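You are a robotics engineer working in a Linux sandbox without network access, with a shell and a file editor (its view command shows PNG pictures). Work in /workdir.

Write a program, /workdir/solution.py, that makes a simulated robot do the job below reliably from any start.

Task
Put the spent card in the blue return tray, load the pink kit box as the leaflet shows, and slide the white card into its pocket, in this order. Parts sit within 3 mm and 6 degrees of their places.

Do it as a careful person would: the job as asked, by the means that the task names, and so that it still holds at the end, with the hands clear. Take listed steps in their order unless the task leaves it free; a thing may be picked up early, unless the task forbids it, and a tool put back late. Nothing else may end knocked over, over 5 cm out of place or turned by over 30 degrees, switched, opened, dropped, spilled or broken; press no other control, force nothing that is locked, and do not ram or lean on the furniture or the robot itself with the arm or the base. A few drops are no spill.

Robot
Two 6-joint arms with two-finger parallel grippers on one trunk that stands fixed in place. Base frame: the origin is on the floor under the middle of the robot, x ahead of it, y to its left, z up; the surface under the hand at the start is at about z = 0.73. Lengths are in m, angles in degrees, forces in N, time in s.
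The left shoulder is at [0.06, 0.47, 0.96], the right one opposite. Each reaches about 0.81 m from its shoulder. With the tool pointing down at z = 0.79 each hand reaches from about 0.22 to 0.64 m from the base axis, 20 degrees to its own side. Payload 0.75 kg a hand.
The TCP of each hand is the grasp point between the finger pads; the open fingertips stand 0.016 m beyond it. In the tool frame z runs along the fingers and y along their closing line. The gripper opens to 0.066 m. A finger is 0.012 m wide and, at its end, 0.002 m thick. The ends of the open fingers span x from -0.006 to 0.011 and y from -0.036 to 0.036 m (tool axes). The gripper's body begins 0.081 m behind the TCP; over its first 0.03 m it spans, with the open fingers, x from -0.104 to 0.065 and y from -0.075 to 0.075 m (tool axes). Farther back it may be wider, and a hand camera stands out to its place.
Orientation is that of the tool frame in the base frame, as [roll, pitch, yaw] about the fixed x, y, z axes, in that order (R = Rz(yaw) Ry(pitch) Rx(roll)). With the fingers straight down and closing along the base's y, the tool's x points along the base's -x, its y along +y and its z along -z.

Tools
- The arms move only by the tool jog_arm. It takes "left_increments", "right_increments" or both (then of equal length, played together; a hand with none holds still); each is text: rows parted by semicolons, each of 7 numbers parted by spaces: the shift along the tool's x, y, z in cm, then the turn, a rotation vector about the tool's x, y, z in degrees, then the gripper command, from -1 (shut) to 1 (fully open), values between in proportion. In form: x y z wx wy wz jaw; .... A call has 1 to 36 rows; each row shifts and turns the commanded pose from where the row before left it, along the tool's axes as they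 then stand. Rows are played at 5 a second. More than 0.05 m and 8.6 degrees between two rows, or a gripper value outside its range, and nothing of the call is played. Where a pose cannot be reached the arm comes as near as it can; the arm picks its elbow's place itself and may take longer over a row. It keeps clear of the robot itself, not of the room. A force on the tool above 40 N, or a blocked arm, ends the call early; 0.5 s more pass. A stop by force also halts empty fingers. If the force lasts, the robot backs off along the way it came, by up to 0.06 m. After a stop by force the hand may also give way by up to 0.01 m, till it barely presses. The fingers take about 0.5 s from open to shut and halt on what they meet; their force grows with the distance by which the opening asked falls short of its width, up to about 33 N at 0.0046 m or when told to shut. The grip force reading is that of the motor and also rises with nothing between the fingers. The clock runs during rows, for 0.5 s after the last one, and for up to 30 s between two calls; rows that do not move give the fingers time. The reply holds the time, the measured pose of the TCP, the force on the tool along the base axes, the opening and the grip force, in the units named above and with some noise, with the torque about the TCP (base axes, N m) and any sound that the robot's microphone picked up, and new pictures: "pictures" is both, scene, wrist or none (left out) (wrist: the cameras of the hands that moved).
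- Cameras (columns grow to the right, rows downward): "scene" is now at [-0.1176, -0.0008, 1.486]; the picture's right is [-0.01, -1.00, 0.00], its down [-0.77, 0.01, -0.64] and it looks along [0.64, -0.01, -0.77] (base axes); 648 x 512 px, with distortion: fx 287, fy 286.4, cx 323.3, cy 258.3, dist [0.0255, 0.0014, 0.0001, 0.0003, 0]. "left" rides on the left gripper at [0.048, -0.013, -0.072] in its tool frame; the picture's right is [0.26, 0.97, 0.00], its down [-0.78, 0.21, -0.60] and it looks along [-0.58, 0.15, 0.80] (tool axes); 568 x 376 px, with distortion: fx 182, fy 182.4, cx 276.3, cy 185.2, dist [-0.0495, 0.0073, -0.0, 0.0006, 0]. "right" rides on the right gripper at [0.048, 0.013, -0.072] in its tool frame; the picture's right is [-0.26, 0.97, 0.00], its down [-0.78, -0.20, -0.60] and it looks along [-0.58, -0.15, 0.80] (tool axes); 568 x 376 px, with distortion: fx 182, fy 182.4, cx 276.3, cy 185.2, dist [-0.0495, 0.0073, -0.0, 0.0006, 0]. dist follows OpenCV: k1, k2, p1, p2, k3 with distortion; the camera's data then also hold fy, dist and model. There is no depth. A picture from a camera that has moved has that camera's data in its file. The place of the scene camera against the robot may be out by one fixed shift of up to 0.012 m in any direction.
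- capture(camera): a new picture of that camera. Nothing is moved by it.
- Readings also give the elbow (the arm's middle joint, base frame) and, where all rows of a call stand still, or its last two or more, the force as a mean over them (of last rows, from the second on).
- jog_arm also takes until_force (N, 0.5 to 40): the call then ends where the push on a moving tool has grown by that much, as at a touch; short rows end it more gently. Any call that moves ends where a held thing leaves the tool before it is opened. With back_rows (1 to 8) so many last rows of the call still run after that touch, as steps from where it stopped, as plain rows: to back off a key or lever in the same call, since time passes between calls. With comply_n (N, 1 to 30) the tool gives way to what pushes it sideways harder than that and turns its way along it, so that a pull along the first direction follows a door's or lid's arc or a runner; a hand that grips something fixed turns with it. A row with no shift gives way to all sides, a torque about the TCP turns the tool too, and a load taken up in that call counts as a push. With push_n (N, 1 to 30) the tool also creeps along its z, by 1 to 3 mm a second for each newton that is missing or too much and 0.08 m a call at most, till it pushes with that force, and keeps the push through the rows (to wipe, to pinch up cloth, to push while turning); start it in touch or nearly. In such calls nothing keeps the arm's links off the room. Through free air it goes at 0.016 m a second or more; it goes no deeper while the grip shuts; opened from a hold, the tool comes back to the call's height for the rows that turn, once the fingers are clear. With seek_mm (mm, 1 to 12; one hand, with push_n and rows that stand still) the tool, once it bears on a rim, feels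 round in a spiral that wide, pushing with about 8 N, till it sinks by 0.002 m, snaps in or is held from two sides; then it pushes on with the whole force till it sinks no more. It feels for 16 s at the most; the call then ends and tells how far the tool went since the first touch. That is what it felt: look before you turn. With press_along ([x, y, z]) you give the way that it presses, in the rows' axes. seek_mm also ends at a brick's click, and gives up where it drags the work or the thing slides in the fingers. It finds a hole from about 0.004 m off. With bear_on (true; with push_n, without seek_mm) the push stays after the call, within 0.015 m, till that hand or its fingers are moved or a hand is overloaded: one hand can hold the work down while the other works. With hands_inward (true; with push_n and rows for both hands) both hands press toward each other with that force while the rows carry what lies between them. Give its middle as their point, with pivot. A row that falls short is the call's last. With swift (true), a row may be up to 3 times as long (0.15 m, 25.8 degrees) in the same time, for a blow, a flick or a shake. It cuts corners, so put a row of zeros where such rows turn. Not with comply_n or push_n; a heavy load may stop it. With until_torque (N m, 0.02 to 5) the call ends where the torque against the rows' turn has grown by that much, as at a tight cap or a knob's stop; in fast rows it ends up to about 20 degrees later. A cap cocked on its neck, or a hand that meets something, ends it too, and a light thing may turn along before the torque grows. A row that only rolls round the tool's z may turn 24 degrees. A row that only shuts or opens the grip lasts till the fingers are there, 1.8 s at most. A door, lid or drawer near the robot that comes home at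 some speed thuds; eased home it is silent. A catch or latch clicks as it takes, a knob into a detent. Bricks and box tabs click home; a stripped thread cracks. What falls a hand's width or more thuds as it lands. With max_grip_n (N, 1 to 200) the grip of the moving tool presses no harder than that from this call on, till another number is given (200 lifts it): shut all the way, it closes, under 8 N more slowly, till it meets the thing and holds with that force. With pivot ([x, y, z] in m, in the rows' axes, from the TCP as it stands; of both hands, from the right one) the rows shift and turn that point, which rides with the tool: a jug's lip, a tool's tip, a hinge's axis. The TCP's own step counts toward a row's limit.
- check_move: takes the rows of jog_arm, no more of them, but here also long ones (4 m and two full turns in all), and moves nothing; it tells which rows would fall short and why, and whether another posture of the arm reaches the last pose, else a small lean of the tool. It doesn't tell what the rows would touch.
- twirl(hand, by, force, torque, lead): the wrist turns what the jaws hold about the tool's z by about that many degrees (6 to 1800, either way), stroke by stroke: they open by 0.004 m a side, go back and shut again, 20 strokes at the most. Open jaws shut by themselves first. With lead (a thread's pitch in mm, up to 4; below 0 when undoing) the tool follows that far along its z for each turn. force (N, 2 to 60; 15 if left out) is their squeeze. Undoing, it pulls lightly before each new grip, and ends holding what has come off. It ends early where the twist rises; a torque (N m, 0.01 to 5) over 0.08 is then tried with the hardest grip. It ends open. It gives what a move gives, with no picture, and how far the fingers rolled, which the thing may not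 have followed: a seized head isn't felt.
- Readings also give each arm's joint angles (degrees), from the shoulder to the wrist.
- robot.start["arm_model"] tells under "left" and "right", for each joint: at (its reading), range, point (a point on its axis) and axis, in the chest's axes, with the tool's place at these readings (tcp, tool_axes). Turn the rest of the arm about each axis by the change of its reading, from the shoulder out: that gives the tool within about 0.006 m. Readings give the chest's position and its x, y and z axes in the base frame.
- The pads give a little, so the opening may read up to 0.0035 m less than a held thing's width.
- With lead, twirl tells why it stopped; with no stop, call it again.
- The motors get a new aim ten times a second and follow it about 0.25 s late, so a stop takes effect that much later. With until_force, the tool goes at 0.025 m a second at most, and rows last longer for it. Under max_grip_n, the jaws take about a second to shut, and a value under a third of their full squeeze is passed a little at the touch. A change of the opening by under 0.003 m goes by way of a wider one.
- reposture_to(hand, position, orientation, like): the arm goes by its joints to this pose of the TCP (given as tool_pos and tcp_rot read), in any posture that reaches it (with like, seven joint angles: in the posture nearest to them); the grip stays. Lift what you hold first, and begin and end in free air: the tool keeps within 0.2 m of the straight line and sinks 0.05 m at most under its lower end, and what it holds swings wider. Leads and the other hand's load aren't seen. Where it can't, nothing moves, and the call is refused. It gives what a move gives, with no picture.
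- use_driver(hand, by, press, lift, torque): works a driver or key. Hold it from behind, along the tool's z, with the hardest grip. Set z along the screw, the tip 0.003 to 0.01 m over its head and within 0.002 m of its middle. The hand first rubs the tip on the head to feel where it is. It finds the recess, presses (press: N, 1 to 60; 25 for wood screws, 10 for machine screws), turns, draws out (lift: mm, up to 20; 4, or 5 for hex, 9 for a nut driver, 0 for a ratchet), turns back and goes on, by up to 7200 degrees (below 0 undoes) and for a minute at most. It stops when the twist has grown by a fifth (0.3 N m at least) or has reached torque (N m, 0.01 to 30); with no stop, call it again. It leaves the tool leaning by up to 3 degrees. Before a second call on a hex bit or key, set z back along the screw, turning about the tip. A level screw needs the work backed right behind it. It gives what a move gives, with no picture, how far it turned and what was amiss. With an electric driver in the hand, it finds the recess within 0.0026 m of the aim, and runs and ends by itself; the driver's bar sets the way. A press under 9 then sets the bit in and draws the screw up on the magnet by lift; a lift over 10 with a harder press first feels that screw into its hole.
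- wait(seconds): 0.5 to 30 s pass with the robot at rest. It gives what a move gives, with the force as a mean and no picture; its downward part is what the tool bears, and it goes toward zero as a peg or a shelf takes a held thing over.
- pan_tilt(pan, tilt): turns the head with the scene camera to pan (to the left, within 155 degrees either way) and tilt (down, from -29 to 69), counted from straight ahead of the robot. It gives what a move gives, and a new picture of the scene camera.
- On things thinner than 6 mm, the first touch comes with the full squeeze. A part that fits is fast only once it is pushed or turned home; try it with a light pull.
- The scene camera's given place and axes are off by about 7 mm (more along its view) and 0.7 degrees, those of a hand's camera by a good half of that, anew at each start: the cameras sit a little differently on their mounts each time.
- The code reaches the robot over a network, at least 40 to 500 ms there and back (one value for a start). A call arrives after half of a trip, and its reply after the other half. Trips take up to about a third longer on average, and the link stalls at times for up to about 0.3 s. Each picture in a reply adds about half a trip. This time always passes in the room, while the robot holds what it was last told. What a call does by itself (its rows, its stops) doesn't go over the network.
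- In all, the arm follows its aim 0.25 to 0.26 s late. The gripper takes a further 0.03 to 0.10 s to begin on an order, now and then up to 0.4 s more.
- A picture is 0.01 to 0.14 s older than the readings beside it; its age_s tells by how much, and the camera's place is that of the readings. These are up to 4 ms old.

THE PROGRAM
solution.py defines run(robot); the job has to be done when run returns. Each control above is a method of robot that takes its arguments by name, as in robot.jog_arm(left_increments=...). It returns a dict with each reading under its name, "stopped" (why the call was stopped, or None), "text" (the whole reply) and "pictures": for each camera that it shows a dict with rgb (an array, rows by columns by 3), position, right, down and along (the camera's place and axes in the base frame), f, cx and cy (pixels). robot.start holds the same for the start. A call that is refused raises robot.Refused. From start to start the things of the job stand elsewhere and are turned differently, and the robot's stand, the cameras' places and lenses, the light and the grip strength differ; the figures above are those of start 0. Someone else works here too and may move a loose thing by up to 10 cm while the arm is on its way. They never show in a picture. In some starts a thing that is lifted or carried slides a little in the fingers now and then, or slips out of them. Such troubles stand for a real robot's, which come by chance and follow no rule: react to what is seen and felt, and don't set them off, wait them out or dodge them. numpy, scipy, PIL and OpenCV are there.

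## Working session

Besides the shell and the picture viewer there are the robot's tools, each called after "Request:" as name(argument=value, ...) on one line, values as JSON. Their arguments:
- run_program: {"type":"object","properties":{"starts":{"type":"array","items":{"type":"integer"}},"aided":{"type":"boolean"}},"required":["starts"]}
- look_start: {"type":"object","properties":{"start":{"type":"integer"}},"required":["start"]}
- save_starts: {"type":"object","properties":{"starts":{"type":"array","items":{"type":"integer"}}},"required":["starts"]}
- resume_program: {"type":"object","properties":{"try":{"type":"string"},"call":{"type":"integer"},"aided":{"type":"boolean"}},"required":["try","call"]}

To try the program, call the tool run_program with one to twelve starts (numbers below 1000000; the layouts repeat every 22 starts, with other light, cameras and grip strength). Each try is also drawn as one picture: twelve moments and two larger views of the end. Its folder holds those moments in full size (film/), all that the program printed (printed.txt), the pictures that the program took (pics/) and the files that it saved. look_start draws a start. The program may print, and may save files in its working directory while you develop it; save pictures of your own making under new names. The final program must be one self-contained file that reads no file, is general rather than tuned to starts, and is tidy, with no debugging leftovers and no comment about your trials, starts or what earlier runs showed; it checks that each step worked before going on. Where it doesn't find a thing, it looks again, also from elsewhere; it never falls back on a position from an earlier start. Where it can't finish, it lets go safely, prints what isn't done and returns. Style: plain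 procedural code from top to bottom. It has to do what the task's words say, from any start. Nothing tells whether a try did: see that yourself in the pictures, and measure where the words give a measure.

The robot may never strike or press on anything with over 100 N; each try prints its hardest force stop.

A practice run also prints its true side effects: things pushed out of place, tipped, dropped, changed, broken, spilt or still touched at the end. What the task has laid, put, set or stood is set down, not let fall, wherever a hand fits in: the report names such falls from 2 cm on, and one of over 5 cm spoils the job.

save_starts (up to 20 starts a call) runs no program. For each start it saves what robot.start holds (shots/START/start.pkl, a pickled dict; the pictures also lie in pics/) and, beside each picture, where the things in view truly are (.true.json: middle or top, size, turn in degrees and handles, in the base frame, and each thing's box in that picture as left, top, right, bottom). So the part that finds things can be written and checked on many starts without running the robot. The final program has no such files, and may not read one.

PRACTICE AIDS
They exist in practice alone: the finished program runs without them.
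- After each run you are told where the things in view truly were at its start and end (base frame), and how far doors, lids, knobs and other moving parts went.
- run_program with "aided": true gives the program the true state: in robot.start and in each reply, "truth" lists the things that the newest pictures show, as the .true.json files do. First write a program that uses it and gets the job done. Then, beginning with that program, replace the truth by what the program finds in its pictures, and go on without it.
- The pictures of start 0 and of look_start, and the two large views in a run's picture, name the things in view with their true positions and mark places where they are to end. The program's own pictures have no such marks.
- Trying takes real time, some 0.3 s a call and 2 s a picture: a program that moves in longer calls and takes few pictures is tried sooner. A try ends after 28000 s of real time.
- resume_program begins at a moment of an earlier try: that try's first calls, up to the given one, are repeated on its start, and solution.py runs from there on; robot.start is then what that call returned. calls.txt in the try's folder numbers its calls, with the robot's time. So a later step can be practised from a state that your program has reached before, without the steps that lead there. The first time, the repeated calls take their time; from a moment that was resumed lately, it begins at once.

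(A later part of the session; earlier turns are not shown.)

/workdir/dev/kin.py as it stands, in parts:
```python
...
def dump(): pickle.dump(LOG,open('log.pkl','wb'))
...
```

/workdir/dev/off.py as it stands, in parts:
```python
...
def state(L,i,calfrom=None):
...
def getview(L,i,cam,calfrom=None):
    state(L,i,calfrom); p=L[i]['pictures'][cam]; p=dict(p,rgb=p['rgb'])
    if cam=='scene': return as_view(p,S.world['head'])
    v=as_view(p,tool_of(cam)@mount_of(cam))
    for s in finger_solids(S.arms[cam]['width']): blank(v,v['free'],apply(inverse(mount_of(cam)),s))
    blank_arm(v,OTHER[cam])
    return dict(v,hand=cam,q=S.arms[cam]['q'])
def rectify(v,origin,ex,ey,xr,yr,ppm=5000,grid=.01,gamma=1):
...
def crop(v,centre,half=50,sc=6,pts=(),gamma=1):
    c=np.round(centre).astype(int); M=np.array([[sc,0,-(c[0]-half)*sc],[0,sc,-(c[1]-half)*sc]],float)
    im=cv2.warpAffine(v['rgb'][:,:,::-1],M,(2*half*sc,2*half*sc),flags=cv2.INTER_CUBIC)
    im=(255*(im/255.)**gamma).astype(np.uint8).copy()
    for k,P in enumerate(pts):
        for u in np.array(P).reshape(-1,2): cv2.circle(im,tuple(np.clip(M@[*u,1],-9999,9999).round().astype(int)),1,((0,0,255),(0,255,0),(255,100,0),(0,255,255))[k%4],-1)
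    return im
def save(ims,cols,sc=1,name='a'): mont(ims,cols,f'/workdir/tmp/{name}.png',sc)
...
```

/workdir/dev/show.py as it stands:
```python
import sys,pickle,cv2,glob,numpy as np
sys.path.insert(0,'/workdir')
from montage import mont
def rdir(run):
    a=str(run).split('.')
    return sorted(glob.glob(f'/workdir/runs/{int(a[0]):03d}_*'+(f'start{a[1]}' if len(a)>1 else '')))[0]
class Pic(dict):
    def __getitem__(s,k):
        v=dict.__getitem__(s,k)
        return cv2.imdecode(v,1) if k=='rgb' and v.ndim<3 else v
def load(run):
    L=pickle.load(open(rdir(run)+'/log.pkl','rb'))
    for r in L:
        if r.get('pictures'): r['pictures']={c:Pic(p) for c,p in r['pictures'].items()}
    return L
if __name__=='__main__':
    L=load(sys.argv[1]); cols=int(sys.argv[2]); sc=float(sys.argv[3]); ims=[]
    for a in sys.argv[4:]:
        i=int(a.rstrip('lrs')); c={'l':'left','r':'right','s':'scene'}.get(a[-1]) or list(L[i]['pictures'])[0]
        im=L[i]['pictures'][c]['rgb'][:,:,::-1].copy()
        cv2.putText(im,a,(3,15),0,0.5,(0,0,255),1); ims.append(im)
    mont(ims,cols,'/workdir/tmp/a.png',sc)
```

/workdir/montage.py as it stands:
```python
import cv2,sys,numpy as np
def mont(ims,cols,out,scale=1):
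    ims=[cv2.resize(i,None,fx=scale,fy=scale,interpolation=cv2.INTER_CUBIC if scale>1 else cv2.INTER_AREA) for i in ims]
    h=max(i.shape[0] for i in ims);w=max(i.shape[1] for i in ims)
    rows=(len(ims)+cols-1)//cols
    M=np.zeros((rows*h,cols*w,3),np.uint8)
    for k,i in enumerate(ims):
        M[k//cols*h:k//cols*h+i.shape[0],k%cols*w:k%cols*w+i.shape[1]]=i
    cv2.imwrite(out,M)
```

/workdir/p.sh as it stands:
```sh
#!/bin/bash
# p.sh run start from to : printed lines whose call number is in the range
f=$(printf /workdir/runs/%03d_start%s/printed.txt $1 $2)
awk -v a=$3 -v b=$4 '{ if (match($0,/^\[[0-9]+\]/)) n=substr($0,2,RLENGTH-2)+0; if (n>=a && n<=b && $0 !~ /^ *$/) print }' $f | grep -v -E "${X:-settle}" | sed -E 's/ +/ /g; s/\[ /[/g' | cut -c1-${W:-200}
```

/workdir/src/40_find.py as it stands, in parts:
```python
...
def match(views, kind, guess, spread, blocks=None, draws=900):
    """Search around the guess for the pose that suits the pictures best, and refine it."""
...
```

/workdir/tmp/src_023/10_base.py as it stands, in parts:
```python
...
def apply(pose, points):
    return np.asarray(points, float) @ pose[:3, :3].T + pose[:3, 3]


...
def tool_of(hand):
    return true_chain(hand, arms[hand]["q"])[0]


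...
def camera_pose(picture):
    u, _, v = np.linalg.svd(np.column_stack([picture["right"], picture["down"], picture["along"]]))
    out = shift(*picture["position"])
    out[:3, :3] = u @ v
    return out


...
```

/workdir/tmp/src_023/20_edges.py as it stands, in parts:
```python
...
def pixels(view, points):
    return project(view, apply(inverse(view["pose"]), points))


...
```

```bash
cd /workdir && cat dev/ins.py; X="settle|steer|part\?" W=170 ./p.sh 26 133 540 730 | grep -v truth | sed -E 's/ lag .*//; s/ \([0-9]+, [0-9.]+\)//' 
```

```text
"""measured vs true pose of the held thing at each look inside lower()"""
import sys,glob,pickle,os,re; sys.path.insert(0,'/workdir/dev')
from off import *
NAME={'pin':'flanged pin','stopper':'hex stopper','white card':'order card'}
def rows(d):
    L=pickle.load(open(d+'/log.pkl','rb')); txt=open(d+'/printed.txt').read().splitlines()
    T0=L[0].get('truth'); 
    if not T0: return
    c=[t for t in T0 if t['name']=='spent card'][0]; B=np.array(c['centre'])*[1,1,0]+[.152,0,.73]
    stage=None; out=[]
    for ln in txt:
        m=re.match(r'\[(\d+)\]\s+(\w+) (.*)',ln)
        if not m: continue
        i=int(m[1])
        if m[2]=='PLAN': stage=None; togoal='-> goal' in ln; plan_i=i
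        if m[2]=='stage': stage=int(m[3].split()[0]); force=re.findall(r'\[([^\]]*)\]',m[3])[1]
        if m[2]=='SNAG' and out: out[-1]['snag']=True
        if m[2]=='locate' and stage is not None and togoal and ' w ' in ln:
            k=re.match(r'([a-z ]+) \(([-\d. ]+) \| yaw ([-\d.]+) lean ([-\d.]+)',m[3]); kind=k[1]; p=np.array(k[2].split(),float)
            tr=[t for j in range(i,i-3,-1) for t in L[j].get('truth',[]) ]
            cand=[t for t in tr if t['name']==NAME.get(kind,kind)]
            if not cand: continue
            P=[(np.r_[t['centre'][:2],t['foot_top_z'][0]]-B)*1e3 for t in cand]; j=int(np.argmin([np.linalg.norm(x-p) for x in P]))
            box=[t for t in tr if t['name']=='kit box']
            out.append(dict(run=os.path.basename(d),i=i,plan=plan_i,kind=kind,stage=stage,p=p,yaw=float(k[3]),lean=float(k[4]),true=P[j],t=cand[j],force=force,snag=False,box=(np.array(box[0]['centre'])+[.0055,0,0]-B)[:2]*1e3 if box else None))
            stage=None
    return out
if __name__=='__main__':
    R=[]
    for d in sorted(glob.glob('/workdir/runs/*')):
        if int(os.path.basename(d)[:3])>=int(sys.argv[1]) and os.path.exists(d+'/log.pkl'): R+=rows(d) or []
    pickle.dump(R,open('/workdir/tmp/ins.pkl','wb')); print(len(R),R[0]['t'])
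[546] locate white card (-152.8 -0.1 214.9 | yaw -90.2 lean 2.5) moved [-0.98 -0.52 -2.15 -0.69 0.09 -0.26] 200 0.89 0.78 w 0.3
[547] stage 0 [0.48 0.18 -0.47 1.01 0.18 -0.14] [8.4, -10.0, 1.7] el 56
[550] locate white card (-156.4 -0.7 195.9 | yaw -90.1 lean 3.2) moved [0.91 0.8 -1.87 0.07 -1.05 0.09] 193 0.80 0.77 w 0.3
[552] stage 1 [0.72 -1.19 -2.41 0.95 -1.2 -0.38] [-2.6, 3.4, -0.2] el 55
[555] locate white card (-157.4 -0.6 189.5 | yaw -90.0 lean 3.3) moved [-0.64 -0.18 0.9 0.13 0.94 -0. ] 190 0.89 0.78 w 0.3
[557] stage 2 [-2.49 1.43 -3.83 -2.6 1.39 0.27] [-2.4, 2.4, 0.0] el 58
[560] locate white card (-153.5 1.8 180.2 | yaw -90.3 lean 3.5) moved [-0.36 -0.43 0.02 -0.43 0.35 -0.38] 191 0.89 0.76 w 0.3
[564] stage 3 [-0.12 2.79 -1.03 -0.51 2.78 0.81] [-2.3, 1.7, 8.7] el 61
[567] locate white card (-153.4 -1.8 169.3 | yaw -90.2 lean 3.9) moved [4.51 -3.02 1.6 -2.72 -4.42 -0.23] 179 0.84 0.77 w 0.6
[569] stage 4 [1.98 2.24 7.15 1.91 2.24 6.53] [-9.7, 16.3, 12.6] el 61
[572] locate white card (-152.4 -3.9 158.9 | yaw -90.1 lean 9.3) moved [6.17 -3.3 0.26 -2.17 -8.96 0.26] 154 0.80 0.73 w 1.1
Setback: the white card has turned in the fingers.
[573] SETBACK 988.8
[576] locate white card (-154.2 -8.0 223.5 | yaw -91.5 lean 10.8) moved [2.57 -2.77 -4. -2.63 -1.97 -1.29] 119 0.66 0.47 w 0.4
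[576] PLAN white card (-154.2 -8.0 223.5 | yaw -91.5 lean 10.8) -0.0 left carry [4.42 1.47 60.77] (-155.0 -9.5 207.5 | yaw 94.4 lean 160.4) -> goal (-152.0 0.0 140.0 | ya
[582] locate white card (-153.2 1.6 202.2 | yaw -91.5 lean 1.0) moved [0.13 -2.48 -6.75 -2.78 0.62 -1.31] 148 0.48 0.64 w 0.4
[583] stage 0 [2.51 -1.08 1.83 2.02 -1.09 -0.2 ] [7.8, -13.9, 4.0] el 40
[586] locate white card (-154.8 -0.3 200.7 | yaw -90.0 lean 4.4) moved [0.05 1.14 1.83 1.25 0.86 0.01] 156 0.64 0.65 w 0.4
[588] stage 1 [-1.53 -1.73 -0.09 -0.11 -1.73 0.49] [6.9, -13.9, 3.0] el 42
[591] locate white card (-161.2 -2.8 195.5 | yaw -91.3 lean 2.8) moved [1.28 -2.15 5.48 -0.54 -1.04 -0.88] 157 0.59 0.65 w 0.4
[595] stage 2 [2.31 1.87 -0.13 2.42 1.86 1.37] [-3.4, 8.3, -1.8] el 41
[598] locate white card (-147.3 3.5 183.2 | yaw -89.3 lean 4.4) moved [-0.23 0.72 0.55 0.99 0.82 0.77] 104 0.64 0.58 w 0.5
[601] stage 3 [2.52 1.39 1.91 3.48 1.39 1.5 ] [10.6, -12.4, 2.3] el 45
[604] locate white card (-146.6 -1.2 170.7 | yaw -90.9 lean 3.6) moved [1.35 0.26 0.98 0.23 -1.14 -0.66] 87 0.60 0.46 w 0.7
[606] stage 4 [7.89 0.82 20.71 8.37 0.77 16.08] [7.0, 0.3, 23.3] el 49
[609] locate white card (-141.7 -5.4 157.7 | yaw -92.5 lean 9.4) moved [6.89 0.87 -0.94 0.25 -6.84 -1.79] 80 0.66 0.63 w 0.6
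[609] SNAG [4.83 -4.25 32.26 13.84 -6.48 3.13]
[610] stage 1 [2.98 2.55 -5.66 0.33 2.51 -2.79] [2.6, 3.0, 0.3] el 18
[613] locate white card (-154.8 3.5 188.2 | yaw -87.8 lean 6.4) moved [0.02 2.02 3.72 3.18 0.4 1.19] 131 0.64 0.60 w 0.9
[617] stage 2 [-2.67 0.68 -3.17 -2.3 0.68 -3.28] [1.5, -0.5, -3.3] el 11
[620] locate white card (-145.8 7.0 172.7 | yaw -90.0 lean 5.1) moved [-6.12 1.02 -7.89 0.51 4.25 -0.15] 64 0.64 0.52 w 0.3
[625] stage 3 [0.02 -7.62 24.21 -5.72 -7.81 17.33] [-1.4, 2.6, 1.5] el 1
[628] locate white card (-147.9 -8.8 188.4 | yaw -87.4 lean 4.3) moved [-0.07 2.01 -1.16 1.16 0.86 1.27] 137 0.65 0.69 w 0.1
[628] SNAG [6.91 -8.64 22.65 -2.72 -8.91 18.13]
[629] stage 1 [1.3 -10.37 -0.53 -2.31 -10.42 -3.22] [-1.9, 4.0, -4.8] el 1
[632] locate white card (-156.6 -9.0 190.8 | yaw -88.5 lean 4.3) moved [-0.58 1.76 2.89 1.73 1.09 0.52] 132 0.76 0.79 w 0.1
[637] stage 2 [0.75 -7.57 17.5 -5.07 -7.73 11.83] [-2.0, 2.3, -1.6] el 1
[640] locate white card (-150.5 -8.6 197.0 | yaw -89.0 lean 4.4) moved [0.51 1.39 0.1 1.15 -0.64 -0.56] 138 0.72 0.77 w 0.1
[640] SNAG [0.31 -8.53 18.97 -3.38 -8.71 10.94]
[642] stage 1 [2.65 -12.55 11.99 -1.7 -12.76 3.58] [-1.3, 2.7, -4.7] el 1
[645] locate white card (-159.9 -13.6 195.2 | yaw -90.7 lean 3.8) moved [1.04 -1.9 -2.38 -1.39 -0.71 -1.78] 139 0.73 0.79 w 0.1
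[650] stage 2 [-0.32 -8.06 21.15 -3.11 -8.28 11.95] [0.1, 0.2, 0.7] el 1
[653] locate white card (-150.5 -7.5 198.2 | yaw -89.1 lean 5.0) moved [-0.54 0.97 -0.65 0.81 0.51 0.06] 138 0.65 0.73 w 0.1
[653] SNAG [3.18 -7.44 19.89 -0.24 -7.6 12.49]
[655] stage 1 [4.29 -11.27 14.62 -0.37 -11.58 4.22] [0.7, 0.9, -3.2] el 2
[658] locate white card (-158.9 -9.1 195.6 | yaw -88.8 lean 2.0) moved [-2.62 -2.32 -3.33 -1.87 2.47 -0.12] 142 0.66 0.78 w 0.1
[663] stage 2 [1.98 -5.28 17.66 -7.08 -5.49 14.76] [-0.5, 1.0, -2.7] el 1
[666] locate white card (-153.2 -5.5 198.5 | yaw -86.3 lean 1.8) moved [0.03 0.14 0.26 -0.25 0.64 1.22] 146 0.53 0.64 w 0.1
[666] SNAG [4.14 -6.75 16.85 -9.47 -7.19 16.14]
[668] stage 1 [1.49 -10.17 9.62 -6.53 -10.33 9.5 ] [-0.8, 1.6, -3.3] el 1
[671] locate white card (-161.5 -11.3 203.7 | yaw -89.8 lean 1.9) moved [1.24 -1.48 4.09 -0.7 -1.43 -1.91] 137 0.55 0.77 w 0.1
[676] stage 2 [-0.49 -7.07 25.49 -8.12 -7.26 21.1 ] [0.0, -0.5, 1.3] el 1
[679] locate white card (-155.7 -5.9 201.7 | yaw -87.1 lean 2.1) moved [-1.44 -0.76 -3.53 -0.36 1.6 0.74] 137 0.54 0.61 w 0.1
[679] SNAG [0.16 -4.24 19.02 -10.51 -4.51 20.42]
Setback: the white card does not go in.
[680] SETBACK 1100.2
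[683] locate white card (-160.2 -8.0 214.8 | yaw -89.1 lean 1.8) moved [2.97 -0.72 -4.51 -0.52 0.59 -2.9 ] 73 0.75 0.77 w 0.1
[683] PLAN white card (-160.2 -8.0 214.8 | yaw -89.1 lean 1.8) -0.0 left carry [-4.26 2.95 72.95] (-153.4 -0.5 220.1 | yaw 99.1 lean 164.6) -> goal (-152.0 0.0 140.0 | ya
[689] locate white card (-149.5 -6.1 243.0 | yaw -86.2 lean 11.3) moved [-1.72 4.57 10.67 4.18 -5.76 3.09] 174 0.64 0.65 w 0.1
Setback: the left arm does not reach.
[689] SETBACK 1109.1
[692] locate white card (-147.4 -5.0 242.7 | yaw -84.7 lean 11.3) moved [-0.96 1.82 -0.39 1.19 1.16 1.28] 97 0.76 0.64 w 0.1
[692] PLAN white card (-147.4 -5.0 242.7 | yaw -84.7 lean 11.3) -2.4 left carry [3.51 2.3 62.61] (-158.0 8.8 209.1 | yaw -88.4 lean 161.7) -> goal (-152.0 0.0 140.0 | yaw
[699] locate white card (-154.5 -6.5 206.7 | yaw 92.8 lean 3.5) moved [1.57 2.68 -3.23 1.23 2.07 2.13] 201 0.83 0.75 w 0.1
[701] stage 0 [-0.39 0.3 -0.12 -0.03 0.3 1.69] [-0.8, 0.2, 1.2] el 79
[704] locate white card (-158.8 0.4 197.5 | yaw 90.2 lean 3.2) moved [1.04 0.37 -1.19 0.09 -0.25 0.03] 190 0.77 0.77 w 0.1
[706] stage 1 [1.49 -2.37 0.11 1.21 -2.37 0.77] [-1.9, 2.1, 0.7] el 79
[709] locate white card (-156.3 -2.4 191.8 | yaw 90.0 lean 3.4) moved [-0.04 -0.34 1.37 -0.06 0.58 -0. ] 189 0.92 0.81 w 0.1
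[712] stage 2 [-0.15 -1.07 0.21 -0.12 -1.06 -1.17] [-4.0, 4.4, -1.8] el 79
[715] locate white card (-152.0 -1.5 182.2 | yaw 89.8 lean 3.7) moved [-0.73 1.24 0.78 0.36 -0.03 -0.22] 186 0.85 0.78 w 0.1
[719] stage 3 [-0.09 0.19 2.11 0.99 0.19 3.08] [-5.2, 6.6, 5.3] el 81
[722] locate white card (-151.1 -2.9 169.3 | yaw 89.8 lean 3.8) moved [-3.1 1.68 -1.17 1.27 2.91 -0.34] 179 0.82 0.78 w 0.4
[724] stage 4 [2.77 -1.49 9.45 3.73 -1.44 13.72] [-9.0, 15.6, 17.2] el 83
[727] locate white card (-151.1 -4.8 157.5 | yaw 90.0 lean 9.6) moved [-5.63 1.7 5.89 1.86 8.19 0.41] 147 0.81 0.69 w 0.4
Setback: the white card has turned in the fingers.
[728] SETBACK 1154.8
```

```bash
cd /workdir && cat > dev/card.py <<'E'
import sys,glob,pickle,os,re; sys.path.insert(0,'/workdir/dev')
from off import *
for d in sorted(glob.glob('/workdir/runs/*')):
    if int(os.path.basename(d)[:3])<int(sys.argv[1]) or not os.path.exists(d+'/log.pkl'): continue
    L=pickle.load(open(d+'/log.pkl','rb')); T0=L[0].get('truth')
    if not T0 or not any(t['name']=='spent card' for t in T0): continue
    c=[t for t in T0 if t['name']=='spent card'][0]; B=np.array(c['centre'])*[1,1,0]+[.152,0,.73]
    ev=[];stage=None
    for ln in open(d+'/printed.txt'):
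        m=re.match(r'\[(\d+)\]\s+(\w+) (.*)',ln)
        if not m: continue
        if m[2]=='stage': stage=(int(m[1]),int(m[3].split()[0]),re.findall(r'\[([^\]]*)\]',m[3])[1])
        if m[2]=='locate' and stage and m[3].startswith('white'): ev.append((stage,int(m[1]))); stage=None
        if m[2]=='PLAN': stage=None
    def est(i,j=None):
        state(L,i,i+1); t=[t for t in L[(j or i)+1]['things'] if t['kind']=='white card'][0]
        if t['at']!='hand': return None
        P=tool_of(t['hand'])@t['pose']; F=apply(P,[(.105,0,0),(-.105,0,0)])*1e3; F=F[np.argsort(F[:,1])]
        return np.r_[F.mean(0),F[1,2]-F[0,2]]
    def tru(i):
        tr=[t for j in range(i,i-3,-1) for t in L[j].get('truth',[])]
        pins=[t['centre'] for t in tr if t['name']=='hex stopper' and t['centre'][2]>.8]
        off=(np.mean([p[1] for p in pins])-B[1])*1e3 if pins else 0
        t=[t for t in tr if t['name']=='order card']
        return ((t[0]['centre'][1]-B[1])*1e3-off,(t[0]['foot_top_z'][0]-.73)*1e3,t[0]['tilt']) if t else (np.nan,)*3
    for (a,i),(b,j) in zip(ev,ev[1:]):
        if a[1]==2 and b[1]==3:
            e2,e3=est(i),est(j)
            if e2 is None or e3 is None: continue
            k=max(n for n in range(i,b[0]+1) if n==i or 'settle' in L[n]['tag']); es=est(k,i); ed=est(b[0],i)
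            print(os.path.basename(d)[:3],os.path.basename(d)[9:],j,'st2 y %.1f (true %.1f) skew %.1f'%(e2[1],tru(i)[0],e2[3]),'| settled y %.1f sk %.1f | down y %.1f z %.0f sk %.1f'%(es[1],es[3],ed[1],ed[2],ed[3]),'| seen y %.1f (%.1f) z %.0f sk %.1f'%(e3[1],tru(j)[0],e3[2],e3[3]),'truez %.0f'%tru(j)[1],b[2])
E
OPENBLAS_NUM_THREADS=1 python3 dev/card.py 21
```

```text
021 66 698 st2 y 1.2 (true 0.0) skew -0.3 | settled y 1.2 sk -0.3 | down y -1.3 z 169 sk 0.9 | seen y -1.4 (-2.0) z 169 sk 0.5 truez 166 -9.0, 6.3, 0.7
021 68 514 st2 y 0.3 (true -0.7) skew 2.0 | settled y 0.3 sk 2.0 | down y -0.4 z 169 sk -0.7 | seen y -0.4 (-0.7) z 169 sk 0.1 truez 169 -1.6, -1.5, 4.5
021 71 512 st2 y -4.8 (true -6.7) skew -0.9 | settled y -4.8 sk -0.9 | down y 1.8 z 166 sk 2.1 | seen y -3.6 (-2.7) z 166 sk -19.6 truez 158 -3.8, 2.1, 2.6
021 71 527 st2 y 8.8 (true 4.3) skew 10.0 | settled y 8.8 sk 10.0 | down y 0.4 z 167 sk 0.6 | seen y 3.3 (-0.7) z 167 sk 14.5 truez 159 6.7, -10.8, 3.8
021 71 543 st2 y 1.0 (true -0.7) skew 0.5 | settled y 1.0 sk 0.5 | down y -1.2 z 173 sk 0.4 | seen y -0.8 (-3.0) z 172 sk -3.2 truez 170 -12.3, 11.8, 2.0
021 71 559 st2 y 0.0 (true -3.0) skew 2.4 | settled y 0.0 sk 2.4 | down y 0.9 z 169 sk 0.1 | seen y 0.3 (-1.0) z 169 sk -1.2 truez 169 8.8, -12.2, 2.5
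021 74 482 st2 y -0.8 (true -0.3) skew -2.1 | settled y -0.8 sk -2.1 | down y -2.0 z 170 sk 1.3 | seen y -1.7 (-2.3) z 170 sk 1.8 truez 168 -6.6, 2.7, 2.7
021 76 515 st2 y -4.2 (true -5.3) skew -1.1 | settled y -4.2 sk -1.1 | down y 0.5 z 166 sk -0.0 | seen y 0.4 (-1.3) z 165 sk -0.4 truez 165 -2.5, -0.4, 3.8
021 82 485 st2 y -0.4 (true -3.3) skew 0.9 | settled y -0.4 sk 0.9 | down y 2.6 z 167 sk 1.6 | seen y -2.3 (-2.3) z 168 sk -16.1 truez 163 0.0, 1.6, 9.3
021 82 500 st2 y -2.8 (true -5.3) skew -2.2 | settled y -2.8 sk -2.2 | down y 0.8 z 169 sk -0.4 | seen y -2.1 (-2.3) z 169 sk -12.6 truez 166 0.5, 1.2, 8.2
021 82 529 st2 y -2.7 (true -3.3) skew -3.4 | settled y -2.7 sk -3.4 | down y 1.6 z 170 sk 3.5 | seen y -1.7 (-1.3) z 168 sk -13.9 truez 164 -9.9, 15.7, 3.0
021 82 544 st2 y 0.1 (true -1.3) skew 3.2 | settled y 0.1 sk 3.2 | down y 0.2 z 169 sk 0.7 | seen y -0.8 (-1.3) z 170 sk -2.2 truez 168 4.9, -11.1, 3.0
021 84 656 st2 y -2.1 (true -2.0) skew 0.2 | settled y -2.1 sk 0.2 | down y 0.6 z 165 sk 0.4 | seen y -3.0 (0.0) z 169 sk -16.9 truez 160 -8.1, 5.3, 2.8
021 84 684 st2 y -0.1 (true 0.0) skew 0.5 | settled y -0.1 sk 0.5 | down y -1.2 z 166 sk -0.4 | seen y -4.2 (-2.0) z 170 sk -16.4 truez 163 9.5, -11.7, 3.4
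021 84 700 st2 y 0.8 (true 0.0) skew 0.7 | settled y 0.8 sk 0.7 | down y -0.3 z 172 sk 0.7 | seen y -1.9 (-1.0) z 174 sk -5.0 truez 172 -14.3, 13.4, -0.2
021 84 746 st2 y 0.9 (true 1.0) skew 1.1 | settled y 0.9 sk 1.1 | down y -7.1 z 166 sk -1.5 | seen y -10.8 (-8.0) z 170 sk -18.3 truez 162 3.4, -8.2, 4.6
021 84 762 st2 y 5.7 (true 5.0) skew -0.2 | settled y 5.7 sk -0.2 | down y -4.7 z 160 sk -4.6 | seen y 1.0 (-2.0) z 154 sk 18.1 truez 144 2.0, -7.2, 3.2
023 101 552 st2 y -0.6 (true -0.7) skew 1.8 | settled y -0.2 sk 3.1 | down y 0.5 z 170 sk 0.2 | seen y 0.3 (1.3) z 170 sk 0.1 truez 169 -4.4, -1.0, 2.9
023 106 495 st2 y 2.3 (true 0.7) skew 5.7 | settled y -0.8 sk 1.2 | down y -0.9 z 172 sk -0.7 | seen y -1.9 (-1.3) z 173 sk -4.9 truez 170 -5.3, 0.9, 3.8
023 106 514 st2 y -1.2 (true -1.3) skew 1.8 | settled y -0.7 sk 1.9 | down y -0.7 z 169 sk 1.5 | seen y -0.7 (-1.3) z 169 sk 1.4 truez 168 -4.4, -1.6, 2.5
023 107 589 st2 y -0.7 (true -1.0) skew -0.2 | settled y -0.6 sk 1.7 | down y -0.2 z 168 sk 0.3 | seen y -2.2 (-1.0) z 173 sk -10.8 truez 165 -7.4, 5.0, 4.9
023 107 607 st2 y 0.2 (true -1.0) skew 0.2 | settled y -1.5 sk -1.8 | down y 0.0 z 171 sk 2.0 | seen y -0.7 (-2.0) z 174 sk -2.1 truez 168 -17.9, 15.9, 1.5
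023 107 635 st2 y 0.3 (true 1.0) skew -0.7 | settled y -0.7 sk -1.3 | down y -0.9 z 167 sk 1.8 | seen y 1.5 (0.0) z 167 sk 4.6 truez 162 -11.0, 10.6, -2.8
023 90 606 st2 y -1.6 (true -3.3) skew 2.1 | settled y -1.1 sk 2.0 | down y 0.0 z 163 sk 1.6 | seen y 0.4 (-1.3) z 162 sk 1.8 truez 162 -8.8, 6.1, -0.6
023 91 524 st2 y 0.2 (true 0.3) skew -1.1 | settled y -0.9 sk -1.3 | down y 2.3 z 168 sk 3.9 | seen y -0.6 (0.3) z 169 sk -10.2 truez 162 -6.7, 10.6, 4.4
023 91 542 st2 y -0.2 (true -0.7) skew 4.9 | settled y -0.9 sk 0.4 | down y -1.0 z 166 sk 1.0 | seen y 0.6 (-0.7) z 164 sk 2.7 truez 163 -8.1, 8.1, -2.3
023 98 592 st2 y -1.2 (true -1.7) skew 1.0 | settled y -0.8 sk 0.4 | down y -0.0 z 167 sk 0.9 | seen y 1.1 (0.3) z 167 sk 1.2 truez 167 6.5, -12.0, 1.2
025 111 577 st2 y -2.1 (true -1.0) skew 0.8 | settled y -0.1 sk 2.8 | down y -0.8 z 168 sk 0.4 | seen y -0.4 (-0.0) z 169 sk 1.6 truez 167 4.4, -9.2, 0.7
025 116 578 st2 y -0.1 (true -2.0) skew 2.9 | settled y 0.8 sk 4.3 | down y -1.2 z 169 sk -0.7 | seen y -1.0 (-3.0) z 169 sk 0.6 truez 168 6.2, -11.8, 1.8
025 118 512 st2 y 0.2 (true -1.0) skew 1.8 | settled y -0.3 sk 0.6 | down y 0.7 z 168 sk -0.4 | seen y 0.4 (-1.0) z 168 sk -0.6 truez 168 6.0, -12.7, 3.2
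025 119 621 st2 y 0.1 (true -1.3) skew -0.1 | settled y -1.1 sk -1.2 | down y -0.1 z 168 sk 0.7 | seen y 0.4 (-1.3) z 167 sk 2.4 truez 166 -1.9, -2.8, 4.7
025 124 492 st2 y 0.3 (true 0.3) skew 0.3 | settled y -0.9 sk 0.4 | down y -0.6 z 168 sk 1.1 | seen y -0.6 (-0.7) z 169 sk 1.2 truez 164 10.1, -12.4, 2.8
025 124 515 st2 y -1.9 (true -1.7) skew -0.7 | settled y -1.3 sk -0.0 | down y -1.3 z 168 sk 0.7 | seen y -1.4 (-1.7) z 167 sk -0.1 truez 164 -4.8, 0.6, 3.8
025 124 552 st2 y -1.1 (true -1.7) skew 0.6 | settled y -0.1 sk 3.0 | down y 0.7 z 170 sk 0.2 | seen y -2.5 (0.3) z 174 sk -11.9 truez 166 -10.0, 8.2, 0.5
025 124 570 st2 y -0.1 (true -0.7) skew 2.7 | settled y 0.7 sk 2.1 | down y -0.8 z 168 sk 0.4 | seen y -1.3 (-0.7) z 169 sk -0.6 truez 165 8.5, -14.5, 2.5
025 124 593 st2 y -3.4 (true -3.7) skew -0.9 | settled y 2.0 sk -1.3 | down y -0.2 z 191 sk -5.8 | seen y 0.3 (1.3) z 189 sk -3.4 truez 187 -8.2, 12.9, 14.2
025 124 626 st2 y -0.1 (true -0.7) skew 2.2 | settled y -0.2 sk 3.4 | down y -1.4 z 170 sk 0.4 | seen y -1.4 (-1.7) z 170 sk 1.1 truez 166 8.9, -13.3, 3.0
025 124 649 st2 y -0.7 (true -0.7) skew -0.2 | settled y -0.6 sk -0.7 | down y 1.1 z 163 sk 5.1 | seen y 1.4 (0.3) z 161 sk 8.0 truez 156 -7.4, 5.3, 0.3
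025 124 673 st2 y -2.4 (true -2.7) skew 1.5 | settled y -0.4 sk 2.7 | down y 0.0 z 170 sk 0.2 | seen y -2.2 (-0.7) z 176 sk -9.5 truez 167 -14.0, 10.6, 2.8
025 124 693 st2 y -0.4 (true -0.7) skew 0.0 | settled y -1.3 sk 1.2 | down y -0.1 z 167 sk 0.6 | seen y -0.2 (-0.7) z 167 sk 0.0 truez 162 -1.6, -3.7, 3.6
026 125 632 st2 y -1.1 (true -2.7) skew 0.9 | settled y -0.3 sk 0.6 | down y -0.1 z 170 sk -0.1 | seen y 0.0 (-1.7) z 170 sk -0.2 truez 169 7.4, -12.6, 2.8
026 126 518 st2 y -1.1 (true -2.7) skew 2.4 | settled y -1.5 sk 0.3 | down y -1.6 z 168 sk 0.3 | seen y -0.9 (-2.7) z 167 sk 2.2 truez 165 -2.6, -1.8, 3.0
026 127 544 st2 y -0.7 (true -2.0) skew 3.4 | settled y 0.1 sk 1.5 | down y -0.3 z 170 sk -1.0 | seen y -2.2 (-1.0) z 172 sk -8.8 truez 167 -1.5, -0.8, 4.6
026 128 561 st2 y 0.8 (true 0.3) skew 3.5 | settled y -1.3 sk 2.1 | down y -0.0 z 166 sk 1.9 | seen y -0.3 (-0.7) z 166 sk 2.1 truez 164 9.7, -10.7, 2.3
026 129 501 st2 y -0.3 (true 0.8) skew 0.5 | settled y -0.7 sk 0.1 | down y -0.9 z 168 sk 0.2 | seen y -0.8 (-0.5) z 168 sk 0.4 truez 167 4.1, -3.5, -1.2
026 130 757 st2 y 0.3 (true -1.7) skew 0.5 | settled y -0.6 sk 1.4 | down y -2.7 z 174 sk -1.9 | seen y -2.9 (-3.7) z 174 sk -3.6 truez 172 -5.4, 4.3, 5.6
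026 130 798 st2 y 1.3 (true -1.0) skew 3.2 | settled y 1.5 sk 3.3 | down y -0.2 z 169 sk 0.3 | seen y 1.1 (-2.0) z 169 sk 4.2 truez 167 -1.3, -1.0, 4.3
026 131 655 st2 y 0.7 (true 1.0) skew 3.4 | settled y -2.2 sk 0.0 | down y -0.8 z 172 sk -0.4 | seen y -2.1 (0.0) z 174 sk -6.2 truez 167 -4.1, 1.4, 4.2
026 132 596 st2 y -1.1 (true -1.0) skew -0.6 | settled y -0.3 sk 0.5 | down y 0.1 z 169 sk 0.3 | seen y 0.0 (1.0) z 169 sk -1.5 truez 166 -1.0, -2.2, 2.6
026 133 567 st2 y 1.8 (true -0.3) skew 5.5 | settled y -1.6 sk 1.5 | down y 2.8 z 168 sk 1.8 | seen y -1.8 (-0.3) z 169 sk -14.4 truez 159 -2.3, 1.7, 8.7
026 133 604 st2 y 3.5 (true 2.0) skew 4.3 | settled y 0.3 sk 1.7 | down y 1.4 z 170 sk -0.4 | seen y -1.2 (0.0) z 171 sk -4.5 truez 172 10.6, -12.4, 2.3
026 133 628 st2 y 7.0 (true 4.3) skew 14.3 | settled y -4.8 sk -4.7 | down y -7.7 z 189 sk -6.9 | seen y -8.8 (-8.7) z 188 sk -4.5 truez 188 -1.4, 2.6, 1.5
026 133 722 st2 y -1.5 (true -2.7) skew 1.5 | settled y -1.1 sk 2.2 | down y 0.2 z 171 sk -1.0 | seen y -2.9 (-1.7) z 169 sk -11.7 truez 165 -5.2, 6.6, 5.3
026 133 761 st2 y -2.9 (true -4.7) skew 0.8 | settled y 0.8 sk 3.2 | down y -0.2 z 167 sk 0.7 | seen y -0.4 (-2.7) z 167 sk 1.1 truez 166 -8.9, 9.9, -2.6
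026 134 622 st2 y -0.3 (true -2.0) skew 3.6 | settled y 0.3 sk 1.2 | down y 0.1 z 168 sk 3.5 | seen y 0.6 (-2.0) z 168 sk 4.7 truez 165 -4.5, 3.3, 1.7
```

```bash
cd /workdir && cat dev/show.py | head -30; cat dev/ov.py; python3 - <<'E'
import pickle
L=pickle.load(open('/workdir/runs/026_start127/log.pkl','rb'))
for i in range(533,550): print(i,L[i]['call'],L[i]['tag'][:40],list(L[i].get('pictures',{})),[ (t['centre'],t['yaw'],t['tilt'],t['foot_top_z']) for t in L[i].get('truth',[]) if t['name']=='order card'])
E
```

```text
import sys,pickle,cv2,glob,numpy as np
sys.path.insert(0,'/workdir')
from montage import mont
def rdir(run):
    a=str(run).split('.')
    return sorted(glob.glob(f'/workdir/runs/{int(a[0]):03d}_*'+(f'start{a[1]}' if len(a)>1 else '')))[0]
class Pic(dict):
    def __getitem__(s,k):
        v=dict.__getitem__(s,k)
        return cv2.imdecode(v,1) if k=='rgb' and v.ndim<3 else v
def load(run):
    L=pickle.load(open(rdir(run)+'/log.pkl','rb'))
    for r in L:
        if r.get('pictures'): r['pictures']={c:Pic(p) for c,p in r['pictures'].items()}
    return L
if __name__=='__main__':
    L=load(sys.argv[1]); cols=int(sys.argv[2]); sc=float(sys.argv[3]); ims=[]
    for a in sys.argv[4:]:
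        i=int(a.rstrip('lrs')); c={'l':'left','r':'right','s':'scene'}.get(a[-1]) or list(L[i]['pictures'])[0]
        im=L[i]['pictures'][c]['rgb'][:,:,::-1].copy()
        cv2.putText(im,a,(3,15),0,0.5,(0,0,255),1); ims.append(im)
    mont(ims,cols,'/workdir/tmp/a.png',sc)
"""overlay the in-hand estimate (red) and the truth (green): ov.py RUN.START calls..."""
import sys; sys.path.insert(0,'/workdir/dev')
from off import *
NAME={'pin':'flanged pin','stopper':'hex stopper','white card':'order card'}
L=load(sys.argv[1]); T0=L[0]['truth']; c=[t for t in T0 if t['name']=='spent card'][0]; B=np.array(c['centre'])*[1,1,0]+[.152,0,.73]
ims=[]
for a in sys.argv[2:]:
    i=int(a); cam=list(L[i]['pictures'])[0]; j=next(k for k in range(i+1,len(L)) if L[k]['call']!='capture')
    v=getview(L,i,cam,j); t=[t for t in L[j]['things'] if t['at']=='hand'][0]; P=tool_of(t['hand'])@t['pose']
    e=model_of(t['kind'],P,screens(S.arms[t['hand']]['held']))(apply(inverse(P),v['pose'][:3,3])); uv=drawn(v,P,e)[1]
    be=drawn(v,np.eye(4),box_edges(v['pose'][:3,3],2))[1]
    im=crop(v,uv.mean(0),int(os.environ.get('H',55)) if 'os' in globals() else 55,4,[uv,be],.6); cv2.putText(im,a,(5,22),0,.8,(0,255,255),2); ims.append(im)
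save(ims,4)
533 jog_arm play<follow<steer<descend<lower<put<adva [] [([0.416, -0.001, 0.95], -90.0, 3, [0.911, 0.988])]
534 jog_arm play<follow<steer<descend<lower<put<adva [] [([0.416, -0.001, 0.949], -90.0, 3, [0.911, 0.988])]
535 capture hand_view<look<check_hold<measure<lower< ['left'] [([0.416, -0.001, 0.949], -90.0, 3, [0.911, 0.988])]
536 capture hand_view<look<check_hold<measure<lower< ['right'] [([0.416, -0.001, 0.949], -90.0, 3, [0.911, 0.988])]
537 capture head_view<look<check_hold<measure<lower< ['scene'] [([0.416, -0.001, 0.949], -90.0, 3, [0.911, 0.988])]
538 jog_arm play<follow<glide<steer<settle<lower<put [] [([0.416, -0.002, 0.948], -90.0, 3, [0.91, 0.985])]
539 jog_arm play<follow<steer<settle<lower<put<advan [] [([0.416, 0.0, 0.948], -90.0, 3, [0.911, 0.985])]
540 jog_arm play<follow<glide<steer<descend<lower<pu [] [([0.416, -0.001, 0.941], -90.0, 3, [0.902, 0.979])]
541 jog_arm play<follow<steer<descend<lower<put<adva [] [([0.417, 0.0, 0.938], -90.0, 3, [0.897, 0.979])]
542 capture hand_view<look<check_hold<measure<lower< ['left'] [([0.417, 0.0, 0.938], -90.0, 3, [0.897, 0.979])]
543 capture hand_view<look<check_hold<measure<lower< ['right'] [([0.417, 0.0, 0.938], -90.0, 3, [0.897, 0.979])]
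544 capture head_view<look<check_hold<measure<lower< ['scene'] [([0.417, 0.0, 0.938], -90.0, 3, [0.897, 0.979])]
545 jog_arm play<follow<glide<steer<descend<lower<pu [] [([0.417, 0.001, 0.931], -90.0, 6, [0.882, 0.979])]
546 jog_arm play<follow<steer<descend<lower<put<adva [] [([0.416, 0.001, 0.927], -90.0, 9, [0.876, 0.979])]
547 capture hand_view<look<check_hold<measure<lower< ['left'] [([0.416, 0.001, 0.927], -90.0, 9, [0.876, 0.979])]
548 capture hand_view<look<check_hold<measure<lower< ['right'] [([0.416, 0.001, 0.927], -90.0, 9, [0.875, 0.979])]
549 capture head_view<look<check_hold<measure<lower< ['scene'] [([0.416, 0.001, 0.927], -90.0, 9, [0.875, 0.979])]
```

```bash
cd /workdir && cat > dev/card2.py <<'E'
import sys; sys.path.insert(0,'/workdir/dev')
from off import *
ims=[]
for a in sys.argv[1:]:
    run,i=a.rsplit('.',1); L=load(run); i=int(i); cam=list(L[i]['pictures'])[0]
    v=getview(L,i,cam,i+2)
    ims.append(cv2.resize(v['rgb'][:,:,::-1],(720,477),interpolation=cv2.INTER_CUBIC))
    c=pixels(v,np.array([[-.152,-.105,.176]]))[0]
    pts=[pixels(v,np.array([(x,-y,.178) for x in (-.1486,-.155,-.158) for y in (.084,.105,.112)]))]
    ims.append(cv2.resize(crop(v,c,30,8,pts,.7),(477,477)))
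mont([np.hstack(ims[k:k+2]) for k in range(0,len(ims),2)],1,'/workdir/tmp/a.png',1)
E
OPENBLAS_NUM_THREADS=1 python3 dev/card2.py 26.127.536 26.127.543 26.127.548
```

```text
(no output)
```

View /workdir/tmp/a.png

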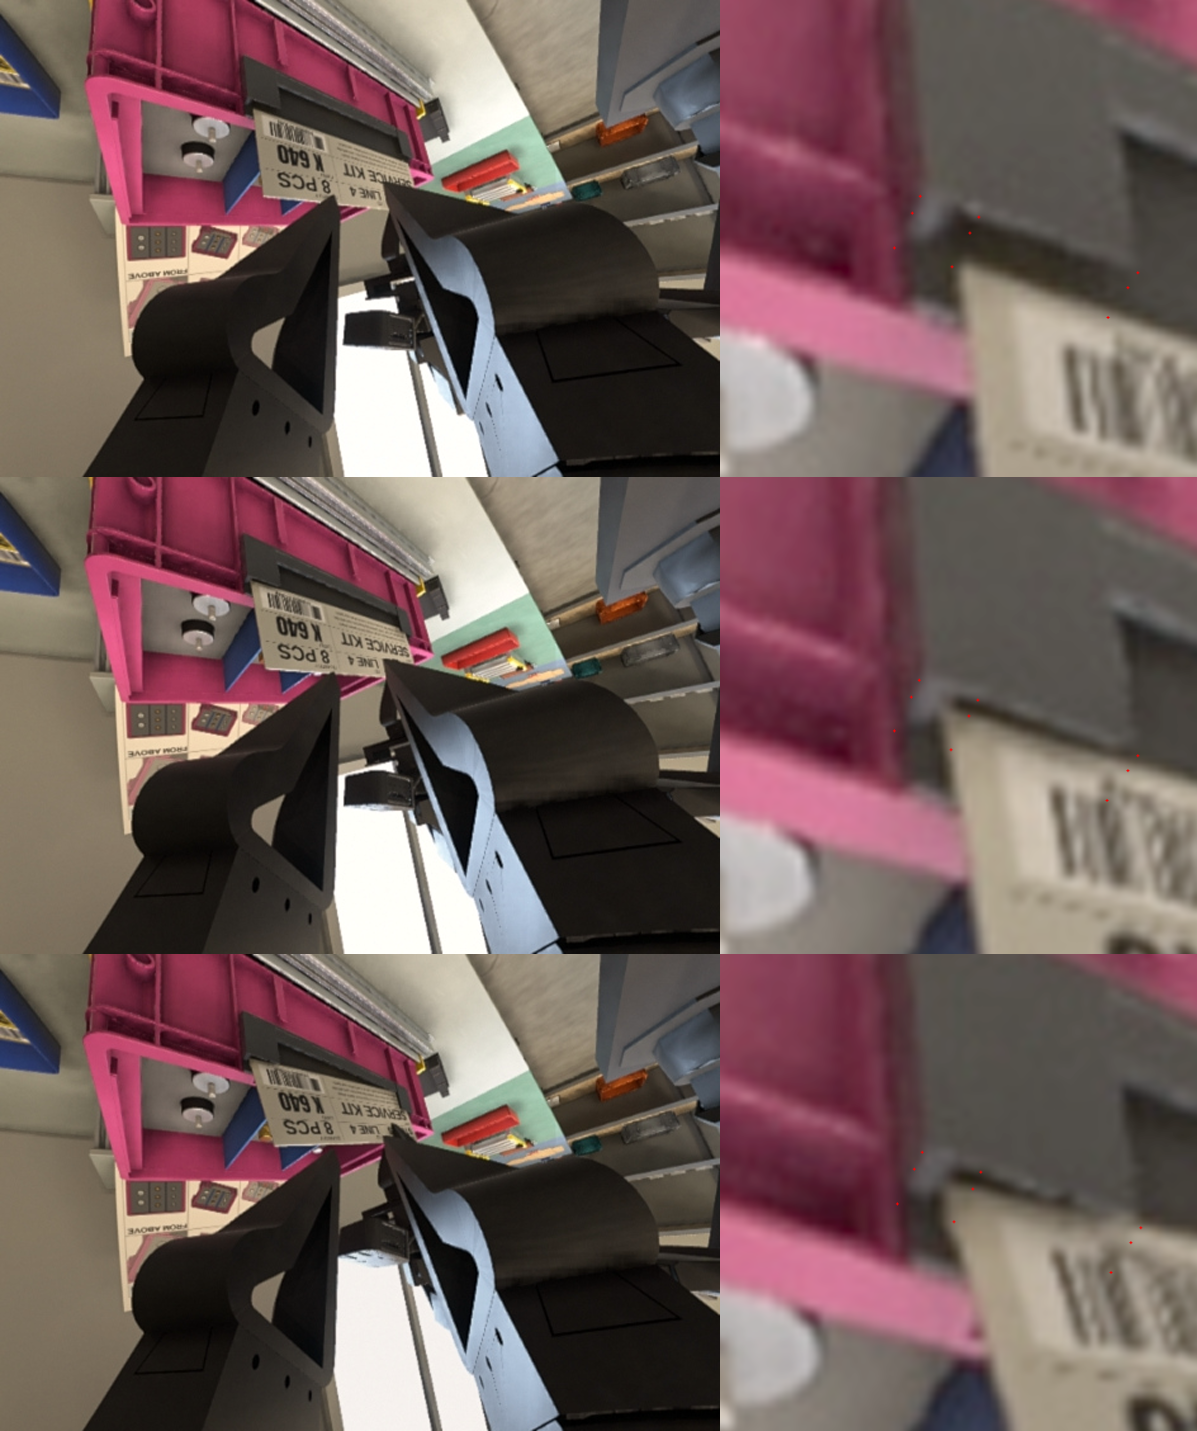

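```bash
cd /workdir && cat > dev/pocket.py <<'E'
import sys,os; sys.path.insert(0,'/workdir/dev')
from off import *
cands=[]
for d in sorted(glob.glob('/workdir/runs/02[356]*')):
    run='%d.%s'%(int(os.path.basename(d)[:3]),os.path.basename(d)[9:]); L=load(run)
    for i,r in enumerate(L):
        if r['call']!='capture' or i<80 or not r.get('things') or any('card' in t['kind'] and t['at']!='goal' and abs(t['pose'][1,3])<.2 for t in r['things']): continue
        cam=list(r['pictures'])[0]
        if cam=='scene': continue
        p=r['pictures'][cam]; C=r['base']@camera_pose(p)
        for s in(1,-1):
            w=np.array([-.152,s*.1,.178])-C[:3,3]; dist=np.linalg.norm(w); a=C[:3,:3].T@w/dist
            if dist<.2 and a[2]>.6 and abs(a[0]/a[2])<1.3 and abs(a[1]/a[2])<.85 and not(abs(a[0]/a[2])<.9 and a[1]/a[2]>-.2): cands.append((dist,run,i,cam,s,(w/dist).round(2)))
    del L
cands.sort(key=lambda c:c[0]); pickle.dump(cands,open('/workdir/tmp/pk.pkl','wb'))
for c in cands[:40]: print('%.3f'%c[0],*c[1:])
E
OPENBLAS_NUM_THREADS=1 python3 dev/pocket.py
```

```text
0.043 26.128 466 left -1 [ 0.79 -0.51 -0.34]
0.050 23.90 560 left 1 [ 0.36  0.8  -0.48]
0.060 23.107 498 right -1 [ 0.44 -0.77 -0.46]
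0.061 23.90 555 left 1 [ 0.35  0.64 -0.69]
0.064 23.107 494 right -1 [ 0.41 -0.71 -0.57]
0.074 23.90 155 right 1 [-0.32  0.81 -0.49]
0.078 23.107 490 right -1 [ 0.33 -0.58 -0.75]
0.080 23.90 164 right 1 [-0.31  0.85 -0.43]
0.081 23.90 514 right -1 [ 0.23 -0.85 -0.48]
0.085 23.98 506 right -1 [ 0.3  -0.44 -0.85]
0.085 23.90 510 right -1 [ 0.21 -0.8  -0.56]
0.090 26.132 544 left 1 [ 0.15  0.7  -0.7 ]
0.091 23.90 565 left 1 [ 0.41  0.45 -0.8 ]
0.094 26.132 506 right -1 [ 0.26 -0.53 -0.81]
0.094 23.101 453 right -1 [ 0.22 -0.56 -0.8 ]
0.095 23.107 503 right -1 [ 0.42 -0.5  -0.76]
0.096 23.90 505 right -1 [ 0.21 -0.69 -0.7 ]
0.099 26.131 185 left 1 [-0.56 -0.46 -0.69]
0.101 23.91 219 left 1 [-0.47  0.75 -0.47]
0.104 25.119 116 left -1 [-0.38 -0.86 -0.35]
0.106 26.134 516 right -1 [ 0.09 -0.55 -0.83]
0.107 23.91 317 right -1 [ 0.32  0.31 -0.9 ]
0.108 26.134 168 right 1 [-0.53  0.75 -0.39]
0.109 25.119 186 left -1 [-0.33 -0.87 -0.36]
0.109 26.133 178 left 1 [-0.68  0.6  -0.42]
0.114 26.132 557 left 1 [ 0.17  0.57 -0.8 ]
0.114 26.128 214 left 1 [-0.78  0.19 -0.6 ]
0.114 23.91 204 left -1 [-0.4  -0.78 -0.47]
0.115 23.91 111 left -1 [-0.39 -0.79 -0.47]
0.116 26.128 224 left 1 [-0.78  0.21 -0.59]
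0.117 25.119 111 left -1 [-0.32 -0.82 -0.47]
0.119 25.119 182 left -1 [-0.3  -0.83 -0.48]
0.119 23.91 165 left -1 [-0.37 -0.79 -0.49]
0.120 23.90 519 right -1 [ 0.23 -0.57 -0.79]
0.120 23.91 202 left -1 [-0.38 -0.77 -0.51]
0.122 25.116 491 right -1 [ 0.14 -0.57 -0.81]
0.123 26.133 187 left 1 [-0.63  0.6  -0.49]
0.123 26.128 235 left 1 [-0.71  0.15 -0.69]
0.124 23.91 163 left -1 [-0.35 -0.76 -0.54]
0.124 23.101 264 left 1 [ 0.03 -0.52 -0.85]
```

```bash
cd /workdir && cat > dev/pocket2.py <<'E'
import sys,os; sys.path.insert(0,'/workdir/dev')
from off import *
ims=[]
for a in sys.argv[1:]:
    run,i,s=a.split(':'); L=load(run); i=int(i); s=int(s); cam=list(L[i]['pictures'])[0]; v=getview(L,i,cam)
    print(a,(v['pose'][:3,3]*1e3).round())
    ims.append(rectify(v,(0,0,.178),(1,0,0),(0,s,0),(-.172,-.132),(.075,.125),9000,.005,.55))
save(ims,4)
E
OPENBLAS_NUM_THREADS=1 python3 dev/pocket2.py 26.128:466:-1 23.90:560:1 23.107:498:-1 23.90:555:1 23.107:490:-1 23.98:506:-1 23.90:155:1 23.91:317:-1
```

```text
26.128:466:-1 [-185.  -66.  197.]
23.90:560:1 [-160.   43.  207.]
23.107:498:-1 [-174.  -40.  202.]
23.90:555:1 [-163.   45.  224.]
23.107:490:-1 [-172.  -41.  233.]
23.98:506:-1 [-173.  -42.  249.]
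23.90:155:1 [-114.   35.  212.]
23.91:317:-1 [-177. -120.  280.]
```

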